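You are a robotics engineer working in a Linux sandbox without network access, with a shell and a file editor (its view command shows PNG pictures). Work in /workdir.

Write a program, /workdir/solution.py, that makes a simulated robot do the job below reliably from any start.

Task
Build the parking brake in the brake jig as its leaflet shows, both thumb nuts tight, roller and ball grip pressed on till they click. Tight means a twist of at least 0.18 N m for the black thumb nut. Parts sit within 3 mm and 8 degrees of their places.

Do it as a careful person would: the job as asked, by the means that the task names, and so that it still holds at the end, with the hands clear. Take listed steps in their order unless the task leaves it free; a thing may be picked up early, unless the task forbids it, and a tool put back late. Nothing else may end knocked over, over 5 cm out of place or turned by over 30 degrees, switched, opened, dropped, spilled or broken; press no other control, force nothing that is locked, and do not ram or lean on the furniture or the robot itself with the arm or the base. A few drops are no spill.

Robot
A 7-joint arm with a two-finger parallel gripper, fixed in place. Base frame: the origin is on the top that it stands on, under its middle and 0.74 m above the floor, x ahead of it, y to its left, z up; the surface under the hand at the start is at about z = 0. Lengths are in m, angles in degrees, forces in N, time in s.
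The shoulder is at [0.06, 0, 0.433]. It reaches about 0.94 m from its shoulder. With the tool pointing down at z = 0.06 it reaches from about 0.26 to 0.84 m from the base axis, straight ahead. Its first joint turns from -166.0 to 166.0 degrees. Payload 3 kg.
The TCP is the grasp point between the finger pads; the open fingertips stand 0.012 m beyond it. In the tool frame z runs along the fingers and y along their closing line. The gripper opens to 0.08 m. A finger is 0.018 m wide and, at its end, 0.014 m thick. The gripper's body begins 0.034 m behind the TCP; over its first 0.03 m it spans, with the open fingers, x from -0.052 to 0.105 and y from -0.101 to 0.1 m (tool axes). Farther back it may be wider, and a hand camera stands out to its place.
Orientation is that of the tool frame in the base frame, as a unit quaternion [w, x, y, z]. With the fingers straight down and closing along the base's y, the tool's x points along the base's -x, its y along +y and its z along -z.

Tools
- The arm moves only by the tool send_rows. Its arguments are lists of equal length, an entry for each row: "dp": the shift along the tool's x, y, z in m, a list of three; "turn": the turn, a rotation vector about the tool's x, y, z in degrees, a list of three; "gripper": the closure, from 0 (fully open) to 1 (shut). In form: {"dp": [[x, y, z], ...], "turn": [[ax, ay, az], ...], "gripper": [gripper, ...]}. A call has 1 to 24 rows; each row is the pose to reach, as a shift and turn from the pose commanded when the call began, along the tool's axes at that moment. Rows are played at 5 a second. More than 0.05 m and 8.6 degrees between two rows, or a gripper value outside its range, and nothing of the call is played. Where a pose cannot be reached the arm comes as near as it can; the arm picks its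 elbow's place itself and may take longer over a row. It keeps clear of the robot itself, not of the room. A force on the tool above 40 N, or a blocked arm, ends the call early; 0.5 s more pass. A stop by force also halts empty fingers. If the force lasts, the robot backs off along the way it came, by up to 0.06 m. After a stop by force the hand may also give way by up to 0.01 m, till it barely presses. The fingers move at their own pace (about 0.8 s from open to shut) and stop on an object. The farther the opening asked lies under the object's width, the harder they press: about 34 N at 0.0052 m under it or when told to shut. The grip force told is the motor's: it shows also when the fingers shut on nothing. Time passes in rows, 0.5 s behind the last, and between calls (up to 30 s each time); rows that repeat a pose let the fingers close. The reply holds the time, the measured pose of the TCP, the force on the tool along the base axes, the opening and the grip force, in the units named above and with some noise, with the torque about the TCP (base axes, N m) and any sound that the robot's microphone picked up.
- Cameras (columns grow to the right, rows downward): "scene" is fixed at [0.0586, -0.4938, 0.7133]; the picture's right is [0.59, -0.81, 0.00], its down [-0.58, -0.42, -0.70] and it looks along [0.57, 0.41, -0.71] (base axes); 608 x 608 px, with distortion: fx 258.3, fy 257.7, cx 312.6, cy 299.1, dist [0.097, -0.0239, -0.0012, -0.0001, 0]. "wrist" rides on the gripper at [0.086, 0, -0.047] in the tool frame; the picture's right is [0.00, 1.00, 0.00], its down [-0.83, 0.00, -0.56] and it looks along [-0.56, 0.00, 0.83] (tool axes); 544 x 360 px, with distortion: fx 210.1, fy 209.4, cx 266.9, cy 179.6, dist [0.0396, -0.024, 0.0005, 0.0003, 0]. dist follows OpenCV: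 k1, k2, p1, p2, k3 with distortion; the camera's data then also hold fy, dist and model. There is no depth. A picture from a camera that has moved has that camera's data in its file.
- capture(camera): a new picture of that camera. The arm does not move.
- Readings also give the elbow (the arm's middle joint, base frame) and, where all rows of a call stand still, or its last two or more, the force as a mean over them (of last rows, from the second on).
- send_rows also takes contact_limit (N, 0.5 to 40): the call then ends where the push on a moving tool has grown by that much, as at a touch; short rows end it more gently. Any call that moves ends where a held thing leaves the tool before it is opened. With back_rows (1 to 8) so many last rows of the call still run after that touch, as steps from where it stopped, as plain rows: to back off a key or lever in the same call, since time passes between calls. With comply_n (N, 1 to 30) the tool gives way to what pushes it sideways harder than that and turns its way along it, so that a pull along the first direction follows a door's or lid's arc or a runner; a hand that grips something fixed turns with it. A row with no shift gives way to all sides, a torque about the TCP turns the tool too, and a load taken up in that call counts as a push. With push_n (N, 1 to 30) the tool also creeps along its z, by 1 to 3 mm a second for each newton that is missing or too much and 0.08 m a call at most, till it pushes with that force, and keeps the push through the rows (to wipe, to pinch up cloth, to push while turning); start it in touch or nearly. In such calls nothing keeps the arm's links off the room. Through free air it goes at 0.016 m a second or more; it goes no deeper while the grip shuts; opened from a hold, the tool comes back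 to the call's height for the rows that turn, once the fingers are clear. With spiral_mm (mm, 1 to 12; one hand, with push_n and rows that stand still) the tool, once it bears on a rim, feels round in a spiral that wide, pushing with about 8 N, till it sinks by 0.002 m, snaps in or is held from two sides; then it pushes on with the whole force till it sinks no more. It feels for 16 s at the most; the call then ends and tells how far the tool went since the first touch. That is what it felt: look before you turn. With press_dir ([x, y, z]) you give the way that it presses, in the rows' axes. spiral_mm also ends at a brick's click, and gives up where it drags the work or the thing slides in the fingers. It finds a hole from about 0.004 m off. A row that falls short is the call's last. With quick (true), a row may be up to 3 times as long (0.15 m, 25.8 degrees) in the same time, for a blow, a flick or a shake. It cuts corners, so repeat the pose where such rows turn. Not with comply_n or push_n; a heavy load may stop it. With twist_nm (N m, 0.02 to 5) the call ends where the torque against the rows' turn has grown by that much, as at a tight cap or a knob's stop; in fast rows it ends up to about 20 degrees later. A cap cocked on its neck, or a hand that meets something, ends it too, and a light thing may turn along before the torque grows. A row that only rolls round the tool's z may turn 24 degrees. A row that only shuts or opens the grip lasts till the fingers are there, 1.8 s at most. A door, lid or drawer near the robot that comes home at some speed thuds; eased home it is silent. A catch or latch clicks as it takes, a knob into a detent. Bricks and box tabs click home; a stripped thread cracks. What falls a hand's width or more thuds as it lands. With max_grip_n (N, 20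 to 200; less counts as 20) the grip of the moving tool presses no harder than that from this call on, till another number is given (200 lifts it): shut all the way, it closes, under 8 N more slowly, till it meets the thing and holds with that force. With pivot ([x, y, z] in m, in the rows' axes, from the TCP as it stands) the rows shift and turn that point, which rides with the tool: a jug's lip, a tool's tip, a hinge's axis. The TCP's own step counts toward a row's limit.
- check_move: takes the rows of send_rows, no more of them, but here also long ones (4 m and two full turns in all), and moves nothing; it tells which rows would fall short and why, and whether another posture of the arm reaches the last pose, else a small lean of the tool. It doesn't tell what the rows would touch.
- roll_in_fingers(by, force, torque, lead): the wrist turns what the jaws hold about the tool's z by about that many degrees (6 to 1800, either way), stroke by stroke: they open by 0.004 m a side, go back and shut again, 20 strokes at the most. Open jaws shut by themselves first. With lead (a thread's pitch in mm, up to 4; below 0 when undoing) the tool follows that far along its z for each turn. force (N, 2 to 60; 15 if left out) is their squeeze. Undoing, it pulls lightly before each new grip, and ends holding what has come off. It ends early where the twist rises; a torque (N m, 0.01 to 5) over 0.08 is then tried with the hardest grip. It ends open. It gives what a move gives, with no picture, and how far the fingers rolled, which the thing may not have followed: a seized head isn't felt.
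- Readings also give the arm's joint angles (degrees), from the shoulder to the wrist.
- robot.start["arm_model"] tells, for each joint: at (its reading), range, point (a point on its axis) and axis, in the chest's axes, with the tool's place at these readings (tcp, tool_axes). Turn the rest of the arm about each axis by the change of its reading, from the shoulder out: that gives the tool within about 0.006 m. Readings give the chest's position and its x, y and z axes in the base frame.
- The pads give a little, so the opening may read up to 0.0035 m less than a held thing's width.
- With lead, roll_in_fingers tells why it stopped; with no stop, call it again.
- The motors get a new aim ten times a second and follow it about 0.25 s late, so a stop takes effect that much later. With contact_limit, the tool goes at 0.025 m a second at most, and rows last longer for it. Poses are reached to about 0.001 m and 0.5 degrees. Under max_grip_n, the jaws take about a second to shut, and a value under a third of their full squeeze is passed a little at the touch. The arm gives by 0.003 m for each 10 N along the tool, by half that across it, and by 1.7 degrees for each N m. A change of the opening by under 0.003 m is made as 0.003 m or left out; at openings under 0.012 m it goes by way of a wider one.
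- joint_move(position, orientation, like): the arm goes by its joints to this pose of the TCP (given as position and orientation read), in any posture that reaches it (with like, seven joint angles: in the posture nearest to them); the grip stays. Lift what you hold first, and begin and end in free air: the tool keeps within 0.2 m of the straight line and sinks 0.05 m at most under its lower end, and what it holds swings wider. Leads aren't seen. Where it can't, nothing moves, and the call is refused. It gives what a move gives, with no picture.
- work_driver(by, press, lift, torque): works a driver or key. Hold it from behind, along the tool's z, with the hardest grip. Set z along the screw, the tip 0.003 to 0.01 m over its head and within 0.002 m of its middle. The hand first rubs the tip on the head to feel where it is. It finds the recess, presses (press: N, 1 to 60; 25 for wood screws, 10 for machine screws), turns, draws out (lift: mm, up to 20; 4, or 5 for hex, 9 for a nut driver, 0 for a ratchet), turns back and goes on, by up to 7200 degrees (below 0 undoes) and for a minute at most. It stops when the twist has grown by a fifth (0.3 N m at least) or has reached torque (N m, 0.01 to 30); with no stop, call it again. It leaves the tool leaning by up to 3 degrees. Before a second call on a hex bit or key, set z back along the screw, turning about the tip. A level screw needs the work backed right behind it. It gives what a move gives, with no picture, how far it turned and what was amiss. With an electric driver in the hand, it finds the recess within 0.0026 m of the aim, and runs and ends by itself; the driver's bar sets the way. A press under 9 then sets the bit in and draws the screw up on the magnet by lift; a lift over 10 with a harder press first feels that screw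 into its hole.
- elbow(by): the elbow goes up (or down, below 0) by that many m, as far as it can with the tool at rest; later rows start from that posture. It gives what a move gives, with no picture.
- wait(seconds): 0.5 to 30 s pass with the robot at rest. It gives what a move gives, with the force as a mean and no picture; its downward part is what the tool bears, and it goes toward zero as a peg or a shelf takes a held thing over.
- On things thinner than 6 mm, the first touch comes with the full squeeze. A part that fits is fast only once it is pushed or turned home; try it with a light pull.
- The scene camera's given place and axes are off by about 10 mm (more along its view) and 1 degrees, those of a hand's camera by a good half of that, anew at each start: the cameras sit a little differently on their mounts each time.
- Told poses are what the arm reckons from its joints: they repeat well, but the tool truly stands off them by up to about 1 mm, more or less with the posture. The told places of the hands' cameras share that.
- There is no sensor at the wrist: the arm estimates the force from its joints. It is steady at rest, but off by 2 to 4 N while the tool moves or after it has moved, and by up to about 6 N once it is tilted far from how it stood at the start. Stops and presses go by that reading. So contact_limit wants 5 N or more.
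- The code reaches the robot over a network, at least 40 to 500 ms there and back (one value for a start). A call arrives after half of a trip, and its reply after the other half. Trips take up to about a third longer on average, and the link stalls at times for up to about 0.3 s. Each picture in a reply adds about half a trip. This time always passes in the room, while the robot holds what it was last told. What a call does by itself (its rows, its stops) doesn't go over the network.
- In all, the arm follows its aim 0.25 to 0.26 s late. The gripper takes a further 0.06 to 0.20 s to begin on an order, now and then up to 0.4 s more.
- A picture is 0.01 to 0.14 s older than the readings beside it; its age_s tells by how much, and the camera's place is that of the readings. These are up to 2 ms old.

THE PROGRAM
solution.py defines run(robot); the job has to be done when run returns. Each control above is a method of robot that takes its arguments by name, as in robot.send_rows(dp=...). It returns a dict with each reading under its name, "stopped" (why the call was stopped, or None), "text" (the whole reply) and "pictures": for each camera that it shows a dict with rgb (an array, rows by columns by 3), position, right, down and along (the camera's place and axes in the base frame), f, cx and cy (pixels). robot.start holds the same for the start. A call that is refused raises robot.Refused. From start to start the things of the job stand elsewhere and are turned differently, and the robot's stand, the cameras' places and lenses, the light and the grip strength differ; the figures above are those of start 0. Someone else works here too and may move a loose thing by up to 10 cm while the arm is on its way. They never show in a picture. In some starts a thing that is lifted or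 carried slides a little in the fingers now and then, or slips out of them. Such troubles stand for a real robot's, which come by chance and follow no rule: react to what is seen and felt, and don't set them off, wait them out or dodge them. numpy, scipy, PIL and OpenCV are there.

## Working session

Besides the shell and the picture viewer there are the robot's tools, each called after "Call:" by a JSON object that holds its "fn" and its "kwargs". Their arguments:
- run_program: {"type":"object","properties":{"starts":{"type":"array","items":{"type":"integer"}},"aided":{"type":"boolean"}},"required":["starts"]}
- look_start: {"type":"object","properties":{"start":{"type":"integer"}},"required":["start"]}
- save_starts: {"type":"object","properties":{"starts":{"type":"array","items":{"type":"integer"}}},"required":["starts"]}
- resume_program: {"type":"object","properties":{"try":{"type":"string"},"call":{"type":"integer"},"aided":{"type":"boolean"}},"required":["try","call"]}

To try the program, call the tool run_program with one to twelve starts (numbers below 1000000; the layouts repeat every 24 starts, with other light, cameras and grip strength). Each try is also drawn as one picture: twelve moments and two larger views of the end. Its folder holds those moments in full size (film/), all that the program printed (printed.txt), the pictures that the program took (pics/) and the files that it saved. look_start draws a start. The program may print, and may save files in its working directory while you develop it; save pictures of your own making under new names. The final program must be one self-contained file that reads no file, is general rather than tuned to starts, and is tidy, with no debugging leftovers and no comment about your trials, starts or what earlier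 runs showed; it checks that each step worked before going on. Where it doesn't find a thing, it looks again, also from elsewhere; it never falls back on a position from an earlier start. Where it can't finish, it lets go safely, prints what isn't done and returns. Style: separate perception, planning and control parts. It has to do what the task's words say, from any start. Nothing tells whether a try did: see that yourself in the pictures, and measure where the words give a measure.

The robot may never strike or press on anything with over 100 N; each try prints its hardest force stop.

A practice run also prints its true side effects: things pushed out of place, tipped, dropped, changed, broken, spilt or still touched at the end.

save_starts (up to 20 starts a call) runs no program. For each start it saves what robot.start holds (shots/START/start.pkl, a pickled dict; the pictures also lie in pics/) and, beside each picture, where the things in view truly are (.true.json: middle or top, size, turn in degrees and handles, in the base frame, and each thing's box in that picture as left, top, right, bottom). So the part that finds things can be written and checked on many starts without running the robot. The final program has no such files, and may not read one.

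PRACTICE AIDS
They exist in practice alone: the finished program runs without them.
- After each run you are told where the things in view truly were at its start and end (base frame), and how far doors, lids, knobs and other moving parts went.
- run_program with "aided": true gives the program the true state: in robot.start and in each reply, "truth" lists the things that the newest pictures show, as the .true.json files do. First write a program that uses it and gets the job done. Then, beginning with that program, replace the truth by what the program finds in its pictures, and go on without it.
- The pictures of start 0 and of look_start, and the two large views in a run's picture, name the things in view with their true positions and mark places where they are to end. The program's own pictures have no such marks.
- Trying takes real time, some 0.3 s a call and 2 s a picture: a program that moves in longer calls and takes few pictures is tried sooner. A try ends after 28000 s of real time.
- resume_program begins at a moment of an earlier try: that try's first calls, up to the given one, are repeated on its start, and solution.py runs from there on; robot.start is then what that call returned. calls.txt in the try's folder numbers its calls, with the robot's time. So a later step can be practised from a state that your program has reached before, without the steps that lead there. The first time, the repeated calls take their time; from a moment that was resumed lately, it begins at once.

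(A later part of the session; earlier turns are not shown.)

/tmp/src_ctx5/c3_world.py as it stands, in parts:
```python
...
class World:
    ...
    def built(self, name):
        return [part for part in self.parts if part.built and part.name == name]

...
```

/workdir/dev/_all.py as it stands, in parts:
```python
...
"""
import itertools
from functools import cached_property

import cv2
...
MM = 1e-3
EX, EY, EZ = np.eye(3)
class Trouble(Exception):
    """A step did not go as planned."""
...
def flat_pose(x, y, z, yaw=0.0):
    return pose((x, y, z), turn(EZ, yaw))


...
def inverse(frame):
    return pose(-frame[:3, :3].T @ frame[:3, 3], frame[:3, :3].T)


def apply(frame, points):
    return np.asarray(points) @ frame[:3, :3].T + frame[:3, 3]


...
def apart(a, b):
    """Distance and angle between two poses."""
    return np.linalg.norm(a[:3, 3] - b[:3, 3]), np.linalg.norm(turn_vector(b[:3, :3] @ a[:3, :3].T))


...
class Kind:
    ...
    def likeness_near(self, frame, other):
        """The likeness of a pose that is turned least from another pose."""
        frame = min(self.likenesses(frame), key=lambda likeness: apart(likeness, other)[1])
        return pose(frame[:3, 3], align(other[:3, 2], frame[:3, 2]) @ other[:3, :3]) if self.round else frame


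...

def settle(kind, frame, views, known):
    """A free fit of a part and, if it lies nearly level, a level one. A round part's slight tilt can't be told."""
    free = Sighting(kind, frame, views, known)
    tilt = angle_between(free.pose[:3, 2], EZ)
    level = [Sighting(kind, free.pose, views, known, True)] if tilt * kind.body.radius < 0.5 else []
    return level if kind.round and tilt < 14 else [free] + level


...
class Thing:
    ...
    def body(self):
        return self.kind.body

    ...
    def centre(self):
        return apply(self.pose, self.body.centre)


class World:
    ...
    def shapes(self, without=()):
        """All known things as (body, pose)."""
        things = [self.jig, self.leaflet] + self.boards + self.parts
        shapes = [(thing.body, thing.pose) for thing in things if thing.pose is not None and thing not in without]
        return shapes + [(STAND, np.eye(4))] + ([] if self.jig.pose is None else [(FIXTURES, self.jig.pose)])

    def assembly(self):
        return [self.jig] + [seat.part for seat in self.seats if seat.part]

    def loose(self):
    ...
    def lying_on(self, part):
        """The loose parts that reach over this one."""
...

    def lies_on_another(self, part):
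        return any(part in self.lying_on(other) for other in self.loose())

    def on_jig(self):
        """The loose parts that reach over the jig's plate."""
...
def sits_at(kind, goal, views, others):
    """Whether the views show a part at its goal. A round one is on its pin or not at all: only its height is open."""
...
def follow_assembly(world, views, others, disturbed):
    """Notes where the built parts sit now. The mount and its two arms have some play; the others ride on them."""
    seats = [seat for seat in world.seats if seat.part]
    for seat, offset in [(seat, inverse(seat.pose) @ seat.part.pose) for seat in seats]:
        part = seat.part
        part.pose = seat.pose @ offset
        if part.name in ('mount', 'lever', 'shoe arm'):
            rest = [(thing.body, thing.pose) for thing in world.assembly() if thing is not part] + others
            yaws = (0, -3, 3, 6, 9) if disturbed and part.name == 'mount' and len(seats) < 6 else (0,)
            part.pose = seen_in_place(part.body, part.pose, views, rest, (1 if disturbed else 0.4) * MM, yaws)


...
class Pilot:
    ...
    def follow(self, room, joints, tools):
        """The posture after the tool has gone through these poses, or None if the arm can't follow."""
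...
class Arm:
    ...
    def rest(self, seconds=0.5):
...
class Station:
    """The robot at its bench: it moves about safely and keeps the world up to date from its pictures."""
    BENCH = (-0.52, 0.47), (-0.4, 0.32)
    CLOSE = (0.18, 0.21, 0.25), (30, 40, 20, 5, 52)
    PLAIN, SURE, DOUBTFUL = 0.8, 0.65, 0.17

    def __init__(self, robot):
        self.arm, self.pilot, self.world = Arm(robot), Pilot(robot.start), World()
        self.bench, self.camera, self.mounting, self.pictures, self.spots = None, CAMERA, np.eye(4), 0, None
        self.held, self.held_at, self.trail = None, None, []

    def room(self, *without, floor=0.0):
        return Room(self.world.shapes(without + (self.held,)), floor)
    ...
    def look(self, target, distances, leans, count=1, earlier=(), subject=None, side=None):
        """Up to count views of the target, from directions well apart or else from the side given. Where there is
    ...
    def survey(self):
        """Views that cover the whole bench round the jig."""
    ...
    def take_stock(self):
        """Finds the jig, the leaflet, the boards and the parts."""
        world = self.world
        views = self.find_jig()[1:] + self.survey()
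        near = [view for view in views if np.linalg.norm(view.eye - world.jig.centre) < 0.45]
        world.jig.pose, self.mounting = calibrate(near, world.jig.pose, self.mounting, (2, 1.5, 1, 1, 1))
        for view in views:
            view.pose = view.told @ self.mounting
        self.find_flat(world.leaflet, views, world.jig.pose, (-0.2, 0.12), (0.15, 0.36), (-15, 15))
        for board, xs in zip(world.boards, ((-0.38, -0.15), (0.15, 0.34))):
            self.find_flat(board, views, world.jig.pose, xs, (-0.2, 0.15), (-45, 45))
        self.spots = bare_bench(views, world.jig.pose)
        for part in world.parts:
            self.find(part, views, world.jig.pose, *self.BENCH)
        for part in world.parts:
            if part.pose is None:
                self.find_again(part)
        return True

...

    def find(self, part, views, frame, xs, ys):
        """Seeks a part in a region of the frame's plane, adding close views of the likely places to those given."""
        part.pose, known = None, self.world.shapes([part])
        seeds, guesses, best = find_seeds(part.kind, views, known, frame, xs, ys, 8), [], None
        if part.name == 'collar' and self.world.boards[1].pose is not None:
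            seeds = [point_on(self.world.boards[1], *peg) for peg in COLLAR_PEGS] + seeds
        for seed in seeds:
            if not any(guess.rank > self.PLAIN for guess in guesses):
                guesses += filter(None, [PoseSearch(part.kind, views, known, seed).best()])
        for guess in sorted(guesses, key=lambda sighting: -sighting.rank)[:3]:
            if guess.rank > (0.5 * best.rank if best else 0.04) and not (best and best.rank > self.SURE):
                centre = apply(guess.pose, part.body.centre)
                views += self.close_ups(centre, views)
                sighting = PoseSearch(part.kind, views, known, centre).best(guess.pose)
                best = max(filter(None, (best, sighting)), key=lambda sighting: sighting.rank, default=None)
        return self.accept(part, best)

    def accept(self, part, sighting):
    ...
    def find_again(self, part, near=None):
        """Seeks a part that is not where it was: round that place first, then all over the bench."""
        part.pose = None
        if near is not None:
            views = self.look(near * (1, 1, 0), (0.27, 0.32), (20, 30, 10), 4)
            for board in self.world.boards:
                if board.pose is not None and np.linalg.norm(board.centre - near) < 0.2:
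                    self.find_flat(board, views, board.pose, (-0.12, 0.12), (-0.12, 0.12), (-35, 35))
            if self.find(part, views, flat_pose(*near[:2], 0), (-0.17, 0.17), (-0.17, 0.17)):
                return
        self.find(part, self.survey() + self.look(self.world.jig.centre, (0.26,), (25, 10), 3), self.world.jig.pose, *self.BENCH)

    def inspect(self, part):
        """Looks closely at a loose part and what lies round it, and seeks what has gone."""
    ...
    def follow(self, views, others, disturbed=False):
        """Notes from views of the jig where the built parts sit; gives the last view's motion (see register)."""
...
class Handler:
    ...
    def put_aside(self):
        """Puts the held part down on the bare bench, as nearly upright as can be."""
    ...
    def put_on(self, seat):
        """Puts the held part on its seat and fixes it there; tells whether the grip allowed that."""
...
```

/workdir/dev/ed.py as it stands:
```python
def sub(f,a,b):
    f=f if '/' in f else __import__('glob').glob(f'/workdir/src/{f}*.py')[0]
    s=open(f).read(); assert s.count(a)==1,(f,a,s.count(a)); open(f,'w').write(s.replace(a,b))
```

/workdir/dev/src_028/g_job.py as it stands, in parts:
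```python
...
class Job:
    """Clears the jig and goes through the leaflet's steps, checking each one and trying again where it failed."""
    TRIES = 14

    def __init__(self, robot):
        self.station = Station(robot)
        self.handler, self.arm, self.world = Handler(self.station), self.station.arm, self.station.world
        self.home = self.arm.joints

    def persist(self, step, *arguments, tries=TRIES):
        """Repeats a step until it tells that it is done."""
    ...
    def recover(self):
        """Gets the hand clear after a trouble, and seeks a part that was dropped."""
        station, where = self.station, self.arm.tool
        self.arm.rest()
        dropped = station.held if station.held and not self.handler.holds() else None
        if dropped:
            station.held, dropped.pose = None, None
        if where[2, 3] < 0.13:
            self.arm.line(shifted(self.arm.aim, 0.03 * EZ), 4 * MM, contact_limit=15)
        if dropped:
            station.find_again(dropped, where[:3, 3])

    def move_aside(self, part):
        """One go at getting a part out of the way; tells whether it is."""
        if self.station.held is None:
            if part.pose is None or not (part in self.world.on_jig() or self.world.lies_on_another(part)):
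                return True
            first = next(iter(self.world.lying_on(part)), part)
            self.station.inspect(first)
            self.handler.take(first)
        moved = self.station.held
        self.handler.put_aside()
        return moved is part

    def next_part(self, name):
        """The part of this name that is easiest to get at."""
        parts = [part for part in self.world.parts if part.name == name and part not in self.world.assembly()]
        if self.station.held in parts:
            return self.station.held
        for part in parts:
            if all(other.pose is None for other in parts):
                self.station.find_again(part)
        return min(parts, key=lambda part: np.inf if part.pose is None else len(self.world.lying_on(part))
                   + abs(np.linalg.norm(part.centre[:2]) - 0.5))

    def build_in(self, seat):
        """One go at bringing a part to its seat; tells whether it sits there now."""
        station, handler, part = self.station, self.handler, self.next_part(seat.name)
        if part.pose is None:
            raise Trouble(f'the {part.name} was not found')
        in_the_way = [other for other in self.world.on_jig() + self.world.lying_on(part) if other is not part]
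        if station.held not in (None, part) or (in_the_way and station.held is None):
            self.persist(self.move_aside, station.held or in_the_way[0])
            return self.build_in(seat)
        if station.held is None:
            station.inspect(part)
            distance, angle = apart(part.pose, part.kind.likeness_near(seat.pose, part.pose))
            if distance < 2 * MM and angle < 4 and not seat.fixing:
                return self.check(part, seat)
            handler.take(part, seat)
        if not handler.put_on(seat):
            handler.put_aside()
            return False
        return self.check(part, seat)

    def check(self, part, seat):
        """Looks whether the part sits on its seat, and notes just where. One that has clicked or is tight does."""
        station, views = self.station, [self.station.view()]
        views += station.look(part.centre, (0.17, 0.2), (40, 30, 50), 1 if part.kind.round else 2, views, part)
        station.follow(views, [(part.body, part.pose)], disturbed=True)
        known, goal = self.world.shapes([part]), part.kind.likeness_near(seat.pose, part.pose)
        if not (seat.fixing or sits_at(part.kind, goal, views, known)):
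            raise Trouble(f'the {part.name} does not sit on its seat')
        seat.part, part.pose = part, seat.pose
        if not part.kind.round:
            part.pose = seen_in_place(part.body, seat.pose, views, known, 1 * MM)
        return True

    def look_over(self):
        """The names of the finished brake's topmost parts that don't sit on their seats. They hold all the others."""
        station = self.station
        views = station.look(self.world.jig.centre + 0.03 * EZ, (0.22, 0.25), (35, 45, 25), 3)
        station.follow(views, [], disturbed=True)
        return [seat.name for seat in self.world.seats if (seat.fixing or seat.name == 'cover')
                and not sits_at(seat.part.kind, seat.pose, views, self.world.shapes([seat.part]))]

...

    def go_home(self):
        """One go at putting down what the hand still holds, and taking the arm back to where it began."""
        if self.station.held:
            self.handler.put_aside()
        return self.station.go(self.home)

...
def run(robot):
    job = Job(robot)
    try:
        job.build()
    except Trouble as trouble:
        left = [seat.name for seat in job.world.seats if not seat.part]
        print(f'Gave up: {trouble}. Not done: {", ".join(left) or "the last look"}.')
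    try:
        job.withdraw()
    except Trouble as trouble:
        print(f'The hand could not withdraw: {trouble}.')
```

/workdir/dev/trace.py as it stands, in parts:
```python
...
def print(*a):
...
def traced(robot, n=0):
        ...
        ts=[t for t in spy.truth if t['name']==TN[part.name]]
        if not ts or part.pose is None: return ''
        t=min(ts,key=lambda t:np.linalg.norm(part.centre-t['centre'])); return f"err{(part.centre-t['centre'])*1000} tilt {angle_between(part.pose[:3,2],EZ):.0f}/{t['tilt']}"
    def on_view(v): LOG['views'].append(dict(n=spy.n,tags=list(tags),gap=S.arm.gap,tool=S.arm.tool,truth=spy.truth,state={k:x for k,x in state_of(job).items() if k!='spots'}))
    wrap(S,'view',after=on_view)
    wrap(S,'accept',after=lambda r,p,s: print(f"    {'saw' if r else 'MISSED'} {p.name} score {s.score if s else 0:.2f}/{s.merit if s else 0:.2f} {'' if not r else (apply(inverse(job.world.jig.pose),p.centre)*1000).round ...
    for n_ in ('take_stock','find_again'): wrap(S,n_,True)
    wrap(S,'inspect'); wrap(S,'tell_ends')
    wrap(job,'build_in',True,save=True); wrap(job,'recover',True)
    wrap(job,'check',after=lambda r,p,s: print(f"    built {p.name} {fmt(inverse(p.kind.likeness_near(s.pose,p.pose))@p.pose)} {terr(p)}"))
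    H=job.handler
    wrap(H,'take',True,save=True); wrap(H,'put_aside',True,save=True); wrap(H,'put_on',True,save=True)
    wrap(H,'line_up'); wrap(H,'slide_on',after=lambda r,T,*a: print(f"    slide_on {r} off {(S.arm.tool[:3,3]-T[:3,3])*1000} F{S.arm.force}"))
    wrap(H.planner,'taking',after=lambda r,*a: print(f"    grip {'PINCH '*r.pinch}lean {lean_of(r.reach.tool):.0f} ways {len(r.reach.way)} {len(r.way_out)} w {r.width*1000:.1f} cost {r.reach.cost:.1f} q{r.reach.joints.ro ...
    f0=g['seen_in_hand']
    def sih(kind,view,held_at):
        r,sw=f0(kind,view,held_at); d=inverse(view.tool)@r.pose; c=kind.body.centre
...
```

```bash
cd /workdir; python3 - <<'E'
import sys; sys.path.insert(0,'dev')
from ed import sub
s=open('src/g_job.py').read()
a=s.index("    def move_aside(self"); b=s.index("    def next_part(self")
s=s[:a]+'''    def review(self):
        """Looks whether the arms, the link and the cover still sit on their seats. One that doesn't is loose again,
        with all that came after it."""
        seats, views = self.world.filled_seats(), self.views_of_brake()
        upset = False
        for seat in seats[1:]:
            upset = upset or not (seat.part.kind.round or self.sits(seat, views))
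            if upset:
                seat.part = None

'''+s[b:]
a=s.index("    def build_in(self"); b=s.index("    def check(self")
s=s[:a]+'''    def obstacle(self, part):
        """What has to be put aside before this part is built in, or None. Where a loose part is wedged in the brake,
        that is the part which was built in last."""
        world = self.world
        wedged = [other for other in world.on_jig() if self.snags[other] >= 2 and world.lies_in_brake(other)]
        others = [other for other in world.on_jig() + world.lying_on(part) if other is not part] + wedged
        others += [top for other in others for top in world.lying_on(other)]
        if wedged and set(others) == set(wedged) and not world.filled_seats()[-1].fixing:
            last = world.filled_seats()[-1]
            others, last.part = [last.part], None
        return min(others, default=None,
                   key=lambda other: (self.snags[other] // 2, len(world.lying_on(other)), -other.centre[2]))

    def take(self, part, seat=None):
        """Takes a part, and keeps count of the tries that failed. Once one is gone, the others get a new chance."""
        self.snags[part] += 1
        self.handler.take(part, seat)
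        self.snags = Counter(set(self.snags) - {part})

    def build_in(self, seat):
        """One go at bringing a part to its seat, or at clearing the way for that; tells whether it sits there now."""
        station, part, obstacle = self.station, self.next_part(seat.name), None
        if part.pose is None:
            raise Trouble(f'the {part.name} was not found')
        if station.held is None:
            obstacle = self.obstacle(part)
            station.inspect(obstacle or part)
            distance, angle = apart(part.pose, part.kind.likeness_near(seat.pose, part.pose))
            if distance < 2 * MM and angle < 4 and not (obstacle or seat.fixing):
                return self.check(part, seat)
            self.take(obstacle or part, None if obstacle else seat)
        if station.held is part and not obstacle and self.handler.put_on(seat):
            return self.check(part, seat)
        self.handler.put_aside()
        return False

    def advance(self):
        """One go at the first open seat, after a look at the brake if a trouble may have upset it."""
        seats = self.world.filled_seats()
        if self.shaken and self.station.held is None:
            if len(seats) > 3 and not seats[-1].fixing:
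                self.review()
            self.shaken = False
        return self.build_in(self.world.open_seats()[0])

'''+s[b:]
a=s.index("    def look_over(self"); b=s.index("    def go_home(self")
s=s[:a]+'''    def views_of_brake(self):
        views = self.station.look(self.world.jig.centre + 0.03 * EZ, (0.22, 0.25), (35, 45, 25), 3)
        if not views:
            raise Trouble('there is no free way to a view of the brake')
        self.station.follow(views, [(part.body, part.pose) for part in self.world.on_jig()], disturbed=True)
        return views

    def sits(self, seat, views):
        return sits_at(seat.part.kind, seat.pose, views, self.world.shapes([seat.part]))

    def look_over(self):
        """The names of the finished brake's topmost parts that don't sit on their seats. They hold all the others."""
        views = self.views_of_brake()
        return [seat.name for seat in self.world.seats if (seat.fixing or seat.name == 'cover') and not self.sits(seat, views)]

    def build(self):
        self.persist(self.station.take_stock)
        for _ in range(3 * len(self.world.seats)):
            self.persist(self.advance)
            if not self.world.open_seats():
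                break
        else:
            raise Trouble('the brake came apart too often')
        amiss = self.look_over()
        print(f'Not sure that these still sit right: {", ".join(amiss)}.' if amiss else 'Done: the brake is built.')

'''+s[b:]
open('src/g_job.py','w').write(s)
sub('g_','''        self.home = self.arm.joints
''','''        self.home, self.snags, self.shaken = self.arm.joints, Counter(), False
''')
sub('g_',"TRIES = 14","TRIES = 24")
sub('g_','''        self.arm.rest()
        dropped =''','''        self.arm.rest()
        self.shaken |= self.world.jig.pose is not None and np.linalg.norm((where[:3, 3] - self.world.jig.centre)[:2]) < 0.17
        dropped =''')
sub('g_',"left = [seat.name for seat in job.world.seats if not seat.part]","left = [seat.name for seat in job.world.open_seats()]")
sub('a_',"import itertools\n","import itertools\nfrom collections import Counter\n")
sub('c3','''    def assembly(self):
        return [self.jig] + [seat.part for seat in self.seats if seat.part]
''','''    def filled_seats(self):
        return [seat for seat in self.seats if seat.part]

    def open_seats(self):
        return [seat for seat in self.seats if not seat.part]

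    def assembly(self):
        return [self.jig] + [seat.part for seat in self.filled_seats()]
''')
sub('c3','''    def lies_on_another(self, part):
        return any(part in self.lying_on(other) for other in self.loose())
''','''    def lies_in_brake(self, part):
        """Whether a loose part lies within a finger's thickness of the built ones."""
        points = apply(part.pose, part.body.surface)
        return any(built.body.distance(apply(inverse(built.pose), points)).min() < 15 * MM for built in self.assembly()[1:])
''')
sub('c4',"seats = [seat for seat in world.seats if seat.part]","seats = world.filled_seats()")
# search
sub('f1','''            self.find(part, views, world.jig.pose, *self.BENCH)
        for part''','''            self.accept(part, self.search(part, views, world.jig.pose, *self.BENCH))
        for part''')
sub('f1','''    def find(self, part, views, frame, xs, ys):
        """Seeks a part in a region of the frame's plane, adding close views of the likely places to those given."""
''','''    def search(self, part, views, frame, xs, ys):
        """The best sighting of a part in a region of the frame's plane, or None. Close views of the likely places are
        added to those given."""
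''')
sub('f1','''                best = max(filter(None, (best, sighting)), key=lambda sighting: sighting.rank, default=None)
        return self.accept(part, best)
''','''                best = better(best, sighting)
        return best
''')
sub('f1','''        """Seeks a part that is not where it was: round that place first, then all over the bench."""
        part.pose = None
''','''        """Seeks a part that is not where it was: round that place first, then all over the bench."""
        part.pose, best = None, None
''')
sub('f1','''            if self.find(part, views, flat_pose(*near[:2], 0), (-0.17, 0.17), (-0.17, 0.17)):
                return
        self.find(part, self.survey() + self.look(self.world.jig.centre, (0.26,), (25, 10), 3), self.world.jig.pose, *self.BENCH)
''','''            best = self.search(part, views, flat_pose(*near[:2], 0), (-0.17, 0.17), (-0.17, 0.17))
        if best is None or best.rank < self.FAIR:
            views = self.survey() + self.look(self.world.jig.centre, (0.26,), (25, 10), 3)
            best = better(best, self.search(part, views, self.world.jig.pose, *self.BENCH))
        self.accept(part, best)
''')
sub('f1',"PLAIN, SURE, DOUBTFUL = 0.8, 0.65, 0.17","PLAIN, SURE, FAIR, DOUBTFUL = 0.8, 0.65, 0.55, 0.17")
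sub('c2','''def settle(kind''','''def better(*sightings):
    return max(filter(None, sightings), key=lambda sighting: sighting.rank, default=None)


def settle(kind''')
E
grep -n "lies_on_another\|\.find(" src/*.py; sed -i "s/wrap(job,'recover',True)/wrap(job,'recover',True); wrap(job,'review',True,after=lambda r: print('    open',[s.name for s in job.world.open_seats()][:1])); wrap(job,'obstacle',after=lambda r,p: r and print('    obstacle',r.name,{p.name:n for p,n in job.snags.items()}))/" dev/trace.py; cat src/g_job.py | sed -n 1,150p; cat dev/res.py dev/e8.py
```

```text
# ======================================================================================================================
# The job
# ======================================================================================================================

class Job:
    """Clears the jig and goes through the leaflet's steps, checking each one and trying again where it failed."""
    TRIES = 24

    def __init__(self, robot):
        self.station = Station(robot)
        self.handler, self.arm, self.world = Handler(self.station), self.station.arm, self.station.world
        self.home, self.snags, self.shaken = self.arm.joints, Counter(), False

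    def persist(self, step, *arguments, tries=TRIES):
        """Repeats a step until it tells that it is done."""
        troubled = False
        for _ in range(tries):
            try:
                if troubled:
                    troubled = False
                    self.recover()
                if step(*arguments):
                    return
            except Trouble as trouble:
                print(f'Trying again: {trouble}.')
                troubled = True
        raise Trouble('too many tries failed')

    def recover(self):
        """Gets the hand clear after a trouble, and seeks a part that was dropped."""
        station, where = self.station, self.arm.tool
        self.arm.rest()
        self.shaken |= self.world.jig.pose is not None and np.linalg.norm((where[:3, 3] - self.world.jig.centre)[:2]) < 0.17
        dropped = station.held if station.held and not self.handler.holds() else None
        if dropped:
            station.held, dropped.pose = None, None
        if where[2, 3] < 0.13:
            self.arm.line(shifted(self.arm.aim, 0.03 * EZ), 4 * MM, contact_limit=15)
        if dropped:
            station.find_again(dropped, where[:3, 3])

    def review(self):
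        """Looks whether the arms, the link and the cover still sit on their seats. One that doesn't is loose again,
        with all that came after it."""
        seats, views = self.world.filled_seats(), self.views_of_brake()
        upset = False
        for seat in seats[1:]:
            upset = upset or not (seat.part.kind.round or self.sits(seat, views))
            if upset:
                seat.part = None

    def next_part(self, name):
        """The part of this name that is easiest to get at."""
        parts = [part for part in self.world.parts if part.name == name and part not in self.world.assembly()]
        if self.station.held in parts:
            return self.station.held
        for part in parts:
            if all(other.pose is None for other in parts):
                self.station.find_again(part)
        return min(parts, key=lambda part: np.inf if part.pose is None else len(self.world.lying_on(part))
                   + abs(np.linalg.norm(part.centre[:2]) - 0.5))

    def obstacle(self, part):
        """What has to be put aside before this part is built in, or None. Where a loose part is wedged in the brake,
        that is the part which was built in last."""
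        world = self.world
        wedged = [other for other in world.on_jig() if self.snags[other] >= 2 and world.lies_in_brake(other)]
        others = [other for other in world.on_jig() + world.lying_on(part) if other is not part] + wedged
        others += [top for other in others for top in world.lying_on(other)]
        if wedged and set(others) == set(wedged) and not world.filled_seats()[-1].fixing:
            last = world.filled_seats()[-1]
            others, last.part = [last.part], None
        return min(others, default=None,
                   key=lambda other: (self.snags[other] // 2, len(world.lying_on(other)), -other.centre[2]))

    def take(self, part, seat=None):
        """Takes a part, and keeps count of the tries that failed. Once one is gone, the others get a new chance."""
        self.snags[part] += 1
        self.handler.take(part, seat)
        self.snags = Counter(set(self.snags) - {part})

    def build_in(self, seat):
        """One go at bringing a part to its seat, or at clearing the way for that; tells whether it sits there now."""
        station, part, obstacle = self.station, self.next_part(seat.name), None
        if part.pose is None:
            raise Trouble(f'the {part.name} was not found')
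        if station.held is None:
            obstacle = self.obstacle(part)
            station.inspect(obstacle or part)
            distance, angle = apart(part.pose, part.kind.likeness_near(seat.pose, part.pose))
            if distance < 2 * MM and angle < 4 and not (obstacle or seat.fixing):
                return self.check(part, seat)
            self.take(obstacle or part, None if obstacle else seat)
        if station.held is part and not obstacle and self.handler.put_on(seat):
            return self.check(part, seat)
        self.handler.put_aside()
        return False

    def advance(self):
        """One go at the first open seat, after a look at the brake if a trouble may have upset it."""
        seats = self.world.filled_seats()
        if self.shaken and self.station.held is None:
            if len(seats) > 3 and not seats[-1].fixing:
                self.review()
            self.shaken = False
        return self.build_in(self.world.open_seats()[0])

    def check(self, part, seat):
        """Looks whether the part sits on its seat, and notes just where. One that has clicked or is tight does."""
        station, views = self.station, [self.station.view()]
        views += station.look(part.centre, (0.17, 0.2), (40, 30, 50), 1 if part.kind.round else 2, views, part)
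        station.follow(views, [(part.body, part.pose)], disturbed=True)
        known, goal = self.world.shapes([part]), part.kind.likeness_near(seat.pose, part.pose)
        if not (seat.fixing or sits_at(part.kind, goal, views, known)):
            raise Trouble(f'the {part.name} does not sit on its seat')
        seat.part, part.pose = part, seat.pose
        if not part.kind.round:
            part.pose = seen_in_place(part.body, seat.pose, views, known, 1 * MM)
        return True

    def views_of_brake(self):
        views = self.station.look(self.world.jig.centre + 0.03 * EZ, (0.22, 0.25), (35, 45, 25), 3)
        if not views:
            raise Trouble('there is no free way to a view of the brake')
        self.station.follow(views, [(part.body, part.pose) for part in self.world.on_jig()], disturbed=True)
        return views

    def sits(self, seat, views):
        return sits_at(seat.part.kind, seat.pose, views, self.world.shapes([seat.part]))

    def look_over(self):
        """The names of the finished brake's topmost parts that don't sit on their seats. They hold all the others."""
        views = self.views_of_brake()
        return [seat.name for seat in self.world.seats if (seat.fixing or seat.name == 'cover') and not self.sits(seat, views)]

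    def build(self):
        self.persist(self.station.take_stock)
        for _ in range(3 * len(self.world.seats)):
            self.persist(self.advance)
            if not self.world.open_seats():
                break
        else:
            raise Trouble('the brake came apart too often')
        amiss = self.look_over()
        print(f'Not sure that these still sit right: {", ".join(amiss)}.' if amiss else 'Done: the brake is built.')

    def go_home(self):
        """One go at putting down what the hand still holds, and taking the arm back to where it began."""
"""res.py TRY CALL main.py : solution.py that goes on from a saved state"""
import sys,pickle,base64,zlib,glob,subprocess
t,n,main=sys.argv[1:4]; G=pickle.load(open(f'/workdir/runs/{t}/log.pkl','rb')); st=G['states'][int(n)]
blob=base64.b64encode(zlib.compress(pickle.dumps(st))).decode()
open('/tmp/state.py','w').write(f'\nSTATE=pickle.loads(zlib.decompress(base64.b64decode("{blob}")))\nCALL={n}\n')
subprocess.run(['/workdir/dev/mk.sh','dev/trace.py','/tmp/state.py',main])
_run=run
def run(robot):
    global Job
    job,spy=traced(robot,CALL); restore(job,STATE); keep=Job; Job=lambda r: job
    job.station.take_stock=lambda: True; f=job.build_in; job.build_in=lambda seat: seat.part or f(seat); job.home=np.array([35.2,-11,1.4,143.9,.4,47.2,36.4])
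    try: _run(robot)
    except Exception:
        import traceback; print(traceback.format_exc()[-1500:])
    Job=keep; LOG['states'][spy.n]=state_of(job); print('END',spy.n,'t',job.arm.reading['time']); finish()
```

```bash
cd /workdir && wc -l src/*.py && cat src/g_job.py && cat dev/mk.sh
```

```text
   278 src/a_geometry.py
   161 src/b1_shapes.py
    51 src/b2_seats.py
   220 src/c1_views.py
   251 src/c2_search.py
    64 src/c3_world.py
    95 src/c4_checks.py
    93 src/d1_kinematics.py
   180 src/d2_room.py
   331 src/d3_grips.py
    90 src/e1_arm.py
   209 src/f1_eyes.py
   241 src/f2_hands.py
   172 src/g_job.py
  2436 total


# ======================================================================================================================
# The job
# ======================================================================================================================

class Job:
    """Clears the jig and goes through the leaflet's steps, checking each one and trying again where it failed."""
    TRIES = 24

    def __init__(self, robot):
        self.station = Station(robot)
        self.handler, self.arm, self.world = Handler(self.station), self.station.arm, self.station.world
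        self.home, self.snags, self.shaken = self.arm.joints, Counter(), False

    def persist(self, step, *arguments, tries=TRIES):
        """Repeats a step until it tells that it is done."""
        troubled = False
        for _ in range(tries):
            try:
                if troubled:
                    troubled = False
                    self.recover()
                if step(*arguments):
                    return
            except Trouble as trouble:
                print(f'Trying again: {trouble}.')
                troubled = True
        raise Trouble('too many tries failed')

    def recover(self):
        """Gets the hand clear after a trouble, and seeks a part that was dropped."""
        station, where = self.station, self.arm.tool
        self.arm.rest()
        self.shaken |= self.world.jig.pose is not None and np.linalg.norm((where[:3, 3] - self.world.jig.centre)[:2]) < 0.17
        dropped = station.held if station.held and not self.handler.holds() else None
        if dropped:
            station.held, dropped.pose = None, None
        if where[2, 3] < 0.13:
            self.arm.line(shifted(self.arm.aim, 0.03 * EZ), 4 * MM, contact_limit=15)
        if dropped:
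            station.find_again(dropped, where[:3, 3])

    def review(self):
        """Looks whether the arms, the link and the cover still sit on their seats. One that doesn't is loose again,
        with all that came after it."""
        seats, views = self.world.filled_seats(), self.views_of_brake()
        upset = False
        for seat in seats[1:]:
            upset = upset or not (seat.part.kind.round or self.sits(seat, views))
            if upset:
                seat.part = None

    def next_part(self, name):
        """The part of this name that is easiest to get at."""
        parts = [part for part in self.world.parts if part.name == name and part not in self.world.assembly()]
        if self.station.held in parts:
            return self.station.held
        for part in parts:
            if all(other.pose is None for other in parts):
                self.station.find_again(part)
        return min(parts, key=lambda part: np.inf if part.pose is None else len(self.world.lying_on(part))
                   + abs(np.linalg.norm(part.centre[:2]) - 0.5))

    def obstacle(self, part):
        """What has to be put aside before this part is built in, or None. Where a loose part is wedged in the brake,
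        that is the part which was built in last."""
        world = self.world
        wedged = [other for other in world.on_jig() if self.snags[other] >= 2 and world.lies_in_brake(other)]
        others = [other for other in world.on_jig() + world.lying_on(part) if other is not part] + wedged
        others += [top for other in others for top in world.lying_on(other)]
        if wedged and set(others) == set(wedged) and not world.filled_seats()[-1].fixing:
            last = world.filled_seats()[-1]
            others, last.part = [last.part], None
        return min(others, default=None,
                   key=lambda other: (self.snags[other] // 2, len(world.lying_on(other)), -other.centre[2]))

    def take(self, part, seat=None):
        """Takes a part, and keeps count of the tries that failed. Once one is gone, the others get a new chance."""
        self.snags[part] += 1
        self.handler.take(part, seat)
        self.snags = Counter(set(self.snags) - {part})

    def build_in(self, seat):
        """One go at bringing a part to its seat, or at clearing the way for that; tells whether it sits there now."""
        station, part, obstacle = self.station, self.next_part(seat.name), None
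        if part.pose is None:
            raise Trouble(f'the {part.name} was not found')
        if station.held is None:
            obstacle = self.obstacle(part)
            station.inspect(obstacle or part)
            distance, angle = apart(part.pose, part.kind.likeness_near(seat.pose, part.pose))
            if distance < 2 * MM and angle < 4 and not (obstacle or seat.fixing):
                return self.check(part, seat)
            self.take(obstacle or part, None if obstacle else seat)
        if station.held is part and not obstacle and self.handler.put_on(seat):
            return self.check(part, seat)
        self.handler.put_aside()
        return False

    def advance(self):
        """One go at the first open seat, after a look at the brake if a trouble may have upset it."""
        seats = self.world.filled_seats()
        if self.shaken and self.station.held is None:
            if len(seats) > 3 and not seats[-1].fixing:
                self.review()
            self.shaken = False
        return self.build_in(self.world.open_seats()[0])

    def check(self, part, seat):
        """Looks whether the part sits on its seat, and notes just where. One that has clicked or is tight does."""
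        station, views = self.station, [self.station.view()]
        views += station.look(part.centre, (0.17, 0.2), (40, 30, 50), 1 if part.kind.round else 2, views, part)
        station.follow(views, [(part.body, part.pose)], disturbed=True)
        known, goal = self.world.shapes([part]), part.kind.likeness_near(seat.pose, part.pose)
        if not (seat.fixing or sits_at(part.kind, goal, views, known)):
            raise Trouble(f'the {part.name} does not sit on its seat')
        seat.part, part.pose = part, seat.pose
        if not part.kind.round:
            part.pose = seen_in_place(part.body, seat.pose, views, known, 1 * MM)
        return True

    def views_of_brake(self):
        views = self.station.look(self.world.jig.centre + 0.03 * EZ, (0.22, 0.25), (35, 45, 25), 3)
        if not views:
            raise Trouble('there is no free way to a view of the brake')
        self.station.follow(views, [(part.body, part.pose) for part in self.world.on_jig()], disturbed=True)
        return views

    def sits(self, seat, views):
        return sits_at(seat.part.kind, seat.pose, views, self.world.shapes([seat.part]))

    def look_over(self):
        """The names of the finished brake's topmost parts that don't sit on their seats. They hold all the others."""
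        views = self.views_of_brake()
        return [seat.name for seat in self.world.seats if (seat.fixing or seat.name == 'cover') and not self.sits(seat, views)]

    def build(self):
        self.persist(self.station.take_stock)
        for _ in range(3 * len(self.world.seats)):
            self.persist(self.advance)
            if not self.world.open_seats():
                break
        else:
            raise Trouble('the brake came apart too often')
        amiss = self.look_over()
        print(f'Not sure that these still sit right: {", ".join(amiss)}.' if amiss else 'Done: the brake is built.')

    def go_home(self):
        """One go at putting down what the hand still holds, and taking the arm back to where it began."""
        if self.station.held:
            self.handler.put_aside()
        return self.station.go(self.home)

    def withdraw(self):
        try:
            self.persist(self.go_home, tries=4)
        except Trouble:
            self.handler.give_up()


def run(robot):
    job = Job(robot)
    try:
        job.build()
    except Trouble as trouble:
        left = [seat.name for seat in job.world.open_seats()]
        print(f'Gave up: {trouble}. Not done: {", ".join(left) or "the last look"}.')
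    try:
        job.withdraw()
    except Trouble as trouble:
        print(f'The hand could not withdraw: {trouble}.')
#!/bin/bash
# mk.sh main.py : build solution.py from src + a dev main
cd /workdir; cat src/*.py "$@" > solution.py; python3 -c "import ast;ast.parse(open('solution.py').read())"
```

```bash
cd /workdir && cat src/f1_eyes.py src/c3_world.py
```

```text
# ======================================================================================================================
# Control: moving about and looking
# ======================================================================================================================

class Station:
    """The robot at its bench: it moves about safely and keeps the world up to date from its pictures."""
    BENCH = (-0.52, 0.47), (-0.4, 0.32)
    CLOSE = (0.18, 0.21, 0.25), (30, 40, 20, 5, 52)
    PLAIN, SURE, FAIR, DOUBTFUL = 0.8, 0.65, 0.55, 0.17

    def __init__(self, robot):
        self.arm, self.pilot, self.world = Arm(robot), Pilot(robot.start), World()
        self.bench, self.camera, self.mounting, self.pictures, self.spots = None, CAMERA, np.eye(4), 0, None
        self.held, self.held_at, self.trail = None, None, []

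    def room(self, *without, floor=0.0):
        return Room(self.world.shapes(without + (self.held,)), floor)

    def go(self, joints, room=None):
        """Takes the arm to a posture; tells whether there was a free way."""
        arm, room, load = self.arm, room or self.room(), self.held and (self.held.body, self.held_at)
        for longest in (0.9, 0.3):
            way = self.pilot.route(room, arm.joints, joints, arm.gap, load, self.trail)
            try:
                for goal in way or ():
                    self.trail = self.trail[-3:] + [arm.joints]
                    count = int(np.ceil(max(self.pilot.travel(arm.joints, goal) / longest, 1)))
                    for posture in np.linspace(arm.joints, goal, count + 1)[1:]:
                        arm.swing(self.pilot.kinematics.tool(posture), posture)
                return way is not None
            except Refusal:
                self.back_off()
        return False

    def back_off(self):
        """Takes the hand up a little, and towards the middle of the arm's reach."""
        outward = self.arm.aim[:3, 3] * (1, 1, 0)
        for step in (0.03 * EZ, np.clip(0.5 - np.linalg.norm(outward), -0.04, 0.04) * unit(outward)):
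            self.arm.line(shifted(self.arm.aim, step), 4 * MM, contact_limit=12)

    def view(self):
        self.arm.rest()
        picture = self.arm.picture()
        if self.bench is None:
            self.bench = bench_colour(picture['rgb'])
        self.pictures += 1
        self.camera = blend(self.camera, inverse(self.arm.tool) @ told_pose(picture), 1 / self.pictures)
        view = View(picture, self.bench, self.mounting, self.camera)
        view.hand = fingers(view.tool, self.arm.gap)
        return view

    def look(self, target, distances, leans, count=1, earlier=(), subject=None, side=None):
        """Up to count views of the target, from directions well apart or else from the side given. Where there is
        a subject, it has to show."""
        room, views = self.room(floor=0.06), []
        joints, eyes, costs = self.pilot.viewpoints(room, target, distances, leans, self.arm.gap)
        if len(joints) < 3 * count:
            joints, eyes, costs = self.pilot.viewpoints(room, target, distances + (distances[-1] + 0.04,),
                                                        leans + (46, 60), self.arm.gap)
        room = self.room(floor=np.clip(self.arm.aim[2, 3] - 0.03, 0, 0.06))
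        if side is not None:
            costs += 40 * (1 - unit(eyes - target) @ side)
        points = target[None] if subject is None else apply(subject.pose, subject.kind.inside[:20])
        for body, frame in self.world.shapes([subject] + (self.world.parts if subject is None else [])):
            for k, eye in enumerate(eyes):
                local = apply(inverse(frame), points), apply(inverse(frame), eye)
                if (subject or body in (STAND, FIXTURES, LEAFLET)) and body.may_block(*local):
                    costs[k] += 5 * body.blocks(*local).mean()
        for _ in range(count + 5):
            if len(views) == count or not np.any(costs < np.inf):
                break
            alike = sum(np.maximum(0, 1 - np.linalg.norm(unit(eyes - target) - unit(view.eye - target), axis=1) / 0.9)
                        for view in [*earlier, *views])
            best = np.argmin(costs + 0.5 * self.pilot.travel(joints, self.arm.joints) + 10 * alike)
            costs[best] = np.inf
            if self.go(joints[best], room):
                views.append(self.view())
        return views

    def find_jig(self):
        """Finds the jig from high above, then measures it and the hand camera's seat from closer by."""
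        world = self.world
        for bearing in (13, -25, 50, -60, 90):
            views = self.look(turn(EZ, bearing) @ (0.43, 0, 0), (0.52,), (0, 8, -8))
            score, frame = find_flat(world.jig.kind, views, (), flat_pose(0, 0, 0, bearing), (0.15, 0.75), (-0.5, 0.5),
                                     (-180, 180), 25000) if views else (0, None)
            if score > 0.45:
                break
        else:
            raise Trouble('the jig was not found')
        world.jig.pose = frame
        world.leaflet.pose = frame @ flat_pose(-0.04, 0.17, 0)
        views += self.look(frame[:3, 3], (0.24, 0.3), (30, 40, 20), 4)
        views += self.look(frame[:3, 3], (0.22, 0.28), (10, 0), 2, views)
        seen_at = [find_flat(world.jig.kind, [view], (), frame, (-0.025, 0.025), (-0.025, 0.025), (-3, 3), 300)[1]
                   for view in views]
        world.jig.pose, self.mounting = calibrate(views, frame, self.mounting, (6, 6, 4, 4, 3, 3, 2, 2, 1.5, 1, 1, 1), seen_at)
        return views

    def survey(self):
        """Views that cover the whole bench round the jig."""
        stops = [(x, y) for y, xs in ((0.13, (-0.36, -0.18, 0, 0.18, 0.36)), (-0.03, (0.36, 0.18, -0.18, -0.36)),
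                                      (-0.19, (-0.3, -0.1, 0.1, 0.3))) for x in xs]
        return [view for x, y in stops
                for view in self.look(apply(self.world.jig.pose, (x, y, 0.01)), (0.28, 0.33), (10, 25, 0, 35))]

    def take_stock(self):
        """Finds the jig, the leaflet, the boards and the parts."""
        world = self.world
        views = self.find_jig()[1:] + self.survey()
        near = [view for view in views if np.linalg.norm(view.eye - world.jig.centre) < 0.45]
        world.jig.pose, self.mounting = calibrate(near, world.jig.pose, self.mounting, (2, 1.5, 1, 1, 1))
        for view in views:
            view.pose = view.told @ self.mounting
        self.find_flat(world.leaflet, views, world.jig.pose, (-0.2, 0.12), (0.15, 0.36), (-15, 15))
        for board, xs in zip(world.boards, ((-0.38, -0.15), (0.15, 0.34))):
            self.find_flat(board, views, world.jig.pose, xs, (-0.2, 0.15), (-45, 45))
        self.spots = bare_bench(views, world.jig.pose)
        for part in world.parts:
            self.accept(part, self.search(part, views, world.jig.pose, *self.BENCH))
        for part in world.parts:
            if part.pose is None:
                self.find_again(part)
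        return True

    def find_flat(self, thing, views, frame, xs, ys, yaws):
        known = self.world.shapes([thing])
        score, found = find_flat(thing.kind, views, known, frame, xs, ys, yaws, 1200)
        if score > 0.35:
            thing.pose = Fit([(thing.body, found)], views, known, FLAT_SLACK).pose

    def close_ups(self, point, views):
        """So many more views of the point that three show it from close by."""
        around = point + 0.02 * np.array([EX, -EX, EY, -EY])
        close = [view for view in views if np.linalg.norm(view.eye - point) < 0.215 and view.sees(around).all()]
        return self.look(point, *self.CLOSE, max(1, 3 - len(close)), close)

    def search(self, part, views, frame, xs, ys):
        """The best sighting of a part in a region of the frame's plane, or None. Close views of the likely places are
        added to those given."""
        part.pose, known = None, self.world.shapes([part])
        seeds, guesses, best = find_seeds(part.kind, views, known, frame, xs, ys, 8), [], None
        if part.name == 'collar' and self.world.boards[1].pose is not None:
            seeds = [point_on(self.world.boards[1], *peg) for peg in COLLAR_PEGS] + seeds
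        for seed in seeds:
            if not any(guess.rank > self.PLAIN for guess in guesses):
                guesses += filter(None, [PoseSearch(part.kind, views, known, seed).best()])
        for guess in sorted(guesses, key=lambda sighting: -sighting.rank)[:3]:
            if guess.rank > (0.5 * best.rank if best else 0.04) and not (best and best.rank > self.SURE):
                centre = apply(guess.pose, part.body.centre)
                views += self.close_ups(centre, views)
                sighting = PoseSearch(part.kind, views, known, centre).best(guess.pose)
                best = better(best, sighting)
        return best

    def accept(self, part, sighting):
        if sighting is None or sighting.score < self.DOUBTFUL:
            return False
        part.pose = max(sighting.pose @ np.array(part.kind.flips), key=lambda frame: frame[2, 2])
        return True

    def find_again(self, part, near=None):
        """Seeks a part that is not where it was: round that place first, then all over the bench."""
        part.pose, best = None, None
        if near is not None:
            views = self.look(near * (1, 1, 0), (0.27, 0.32), (20, 30, 10), 4)
            for board in self.world.boards:
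                if board.pose is not None and np.linalg.norm(board.centre - near) < 0.2:
                    self.find_flat(board, views, board.pose, (-0.12, 0.12), (-0.12, 0.12), (-35, 35))
            best = self.search(part, views, flat_pose(*near[:2], 0), (-0.17, 0.17), (-0.17, 0.17))
        if best is None or best.rank < self.FAIR:
            views = self.survey() + self.look(self.world.jig.centre, (0.26,), (25, 10), 3)
            best = better(best, self.search(part, views, self.world.jig.pose, *self.BENCH))
        self.accept(part, best)

    def inspect(self, part):
        """Looks closely at a loose part and what lies round it, and seeks what has gone."""
        for _ in range(3):
            if part.pose is None:
                break
            views, centre = self.look(part.centre, *self.CLOSE, 3, subject=part), part.centre
            gone = [other for other in self.world.loose() if other is not part
                    and np.linalg.norm(other.centre - centre) < 0.18 and has_gone(other, views, self.world.shapes([other]))]
            there = self.accept(part, PoseSearch(part.kind, views, self.world.shapes([part] + gone), centre).confirm(part.pose))
            if there and part.name == 'roller':
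                self.tell_ends(part, views)
            for other in gone + ([] if there else [part]):
                self.find_again(other, other.centre)
            if there:
                return
        raise Trouble(f'the {part.name} was not found')

    def tell_ends(self, roller, views):
        """Turns the roller's pose round if its bore opens at what was taken for its top."""
        known = self.world.shapes([roller])
        for end, side in enumerate((-roller.pose[:3, 2], roller.pose[:3, 2])):
            if side[2] > -0.3 and bore_signs(roller.pose, views, known)[end] is None:
                views += self.look(roller.centre, (0.19, 0.22), (55, 45, 20), subject=roller, side=side)
        foot, top = (0.12 if sign is None else sign for sign in bore_signs(roller.pose, views, known))
        if top > foot:
            roller.pose = roller.pose @ nudged(np.eye(4), np.r_[0, 0, 0, np.pi * EX], ROLLER.centre)

    def follow(self, views, others, disturbed=False):
        """Notes from views of the jig where the built parts sit; gives the last view's motion (see register)."""
        motions = [register(view, self.world.assembly(), others) for view in views]
        follow_assembly(self.world, views, others, disturbed)
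        return motions[-1]


class Thing:
    """One thing in the scene, as last seen. Its pose is None while it is lost."""

    def __init__(self, name):
        self.name, self.kind, self.pose = name, KINDS[name], None

    @property
    def body(self):
        return self.kind.body

    @property
    def centre(self):
        return apply(self.pose, self.body.centre)


class World:
    """What is known of the scene."""
    PART_NAMES = ('link', 'cover', 'collar', 'collar', 'lever', 'ball grip', 'bush', 'bush', 'mount', 'roller',
                  'thumb nut', 'thumb nut', 'shoe arm')

    def __init__(self):
        self.jig, self.leaflet = Thing('jig'), Thing('leaflet')
        self.boards = [Thing('first board'), Thing('second board')]
        self.parts, self.seats = [Thing(name) for name in self.PART_NAMES], leaflet_steps(self.jig)

    def shapes(self, without=()):
        """All known things as (body, pose)."""
        things = [self.jig, self.leaflet] + self.boards + self.parts
        shapes = [(thing.body, thing.pose) for thing in things if thing.pose is not None and thing not in without]
        return shapes + [(STAND, np.eye(4))] + ([] if self.jig.pose is None else [(FIXTURES, self.jig.pose)])

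    def filled_seats(self):
        return [seat for seat in self.seats if seat.part]

    def open_seats(self):
        return [seat for seat in self.seats if not seat.part]

    def assembly(self):
        return [self.jig] + [seat.part for seat in self.filled_seats()]

    def loose(self):
        return [part for part in self.parts if part not in self.assembly() and part.pose is not None]

    def lying_on(self, part):
        """The loose parts that reach over this one."""
        def covers(other):
            points = apply(other.pose, other.body.surface)
            points = points[np.linalg.norm((points - part.centre)[:, :2], axis=1) < part.body.radius]
            return any(np.any(part.body.distance(apply(inverse(part.pose), points - drop * EZ)) < -1 * MM)
                       for drop in np.arange(5, 30, 4) * MM)
        return [other for other in self.loose() if other is not part and covers(other)]

    def lies_in_brake(self, part):
        """Whether a loose part lies within a finger's thickness of the built ones."""
        points = apply(part.pose, part.body.surface)
        return any(built.body.distance(apply(inverse(built.pose), points)).min() < 15 * MM for built in self.assembly()[1:])

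    def on_jig(self):
        """The loose parts that reach over the jig's plate."""
        return [part for part in self.loose()
                if JIG_PLATE.distance(apply(inverse(self.jig.pose) @ part.pose, part.body.surface) * (1, 1, 0)
                                      + 7 * MM * EZ).min() < 0]
```

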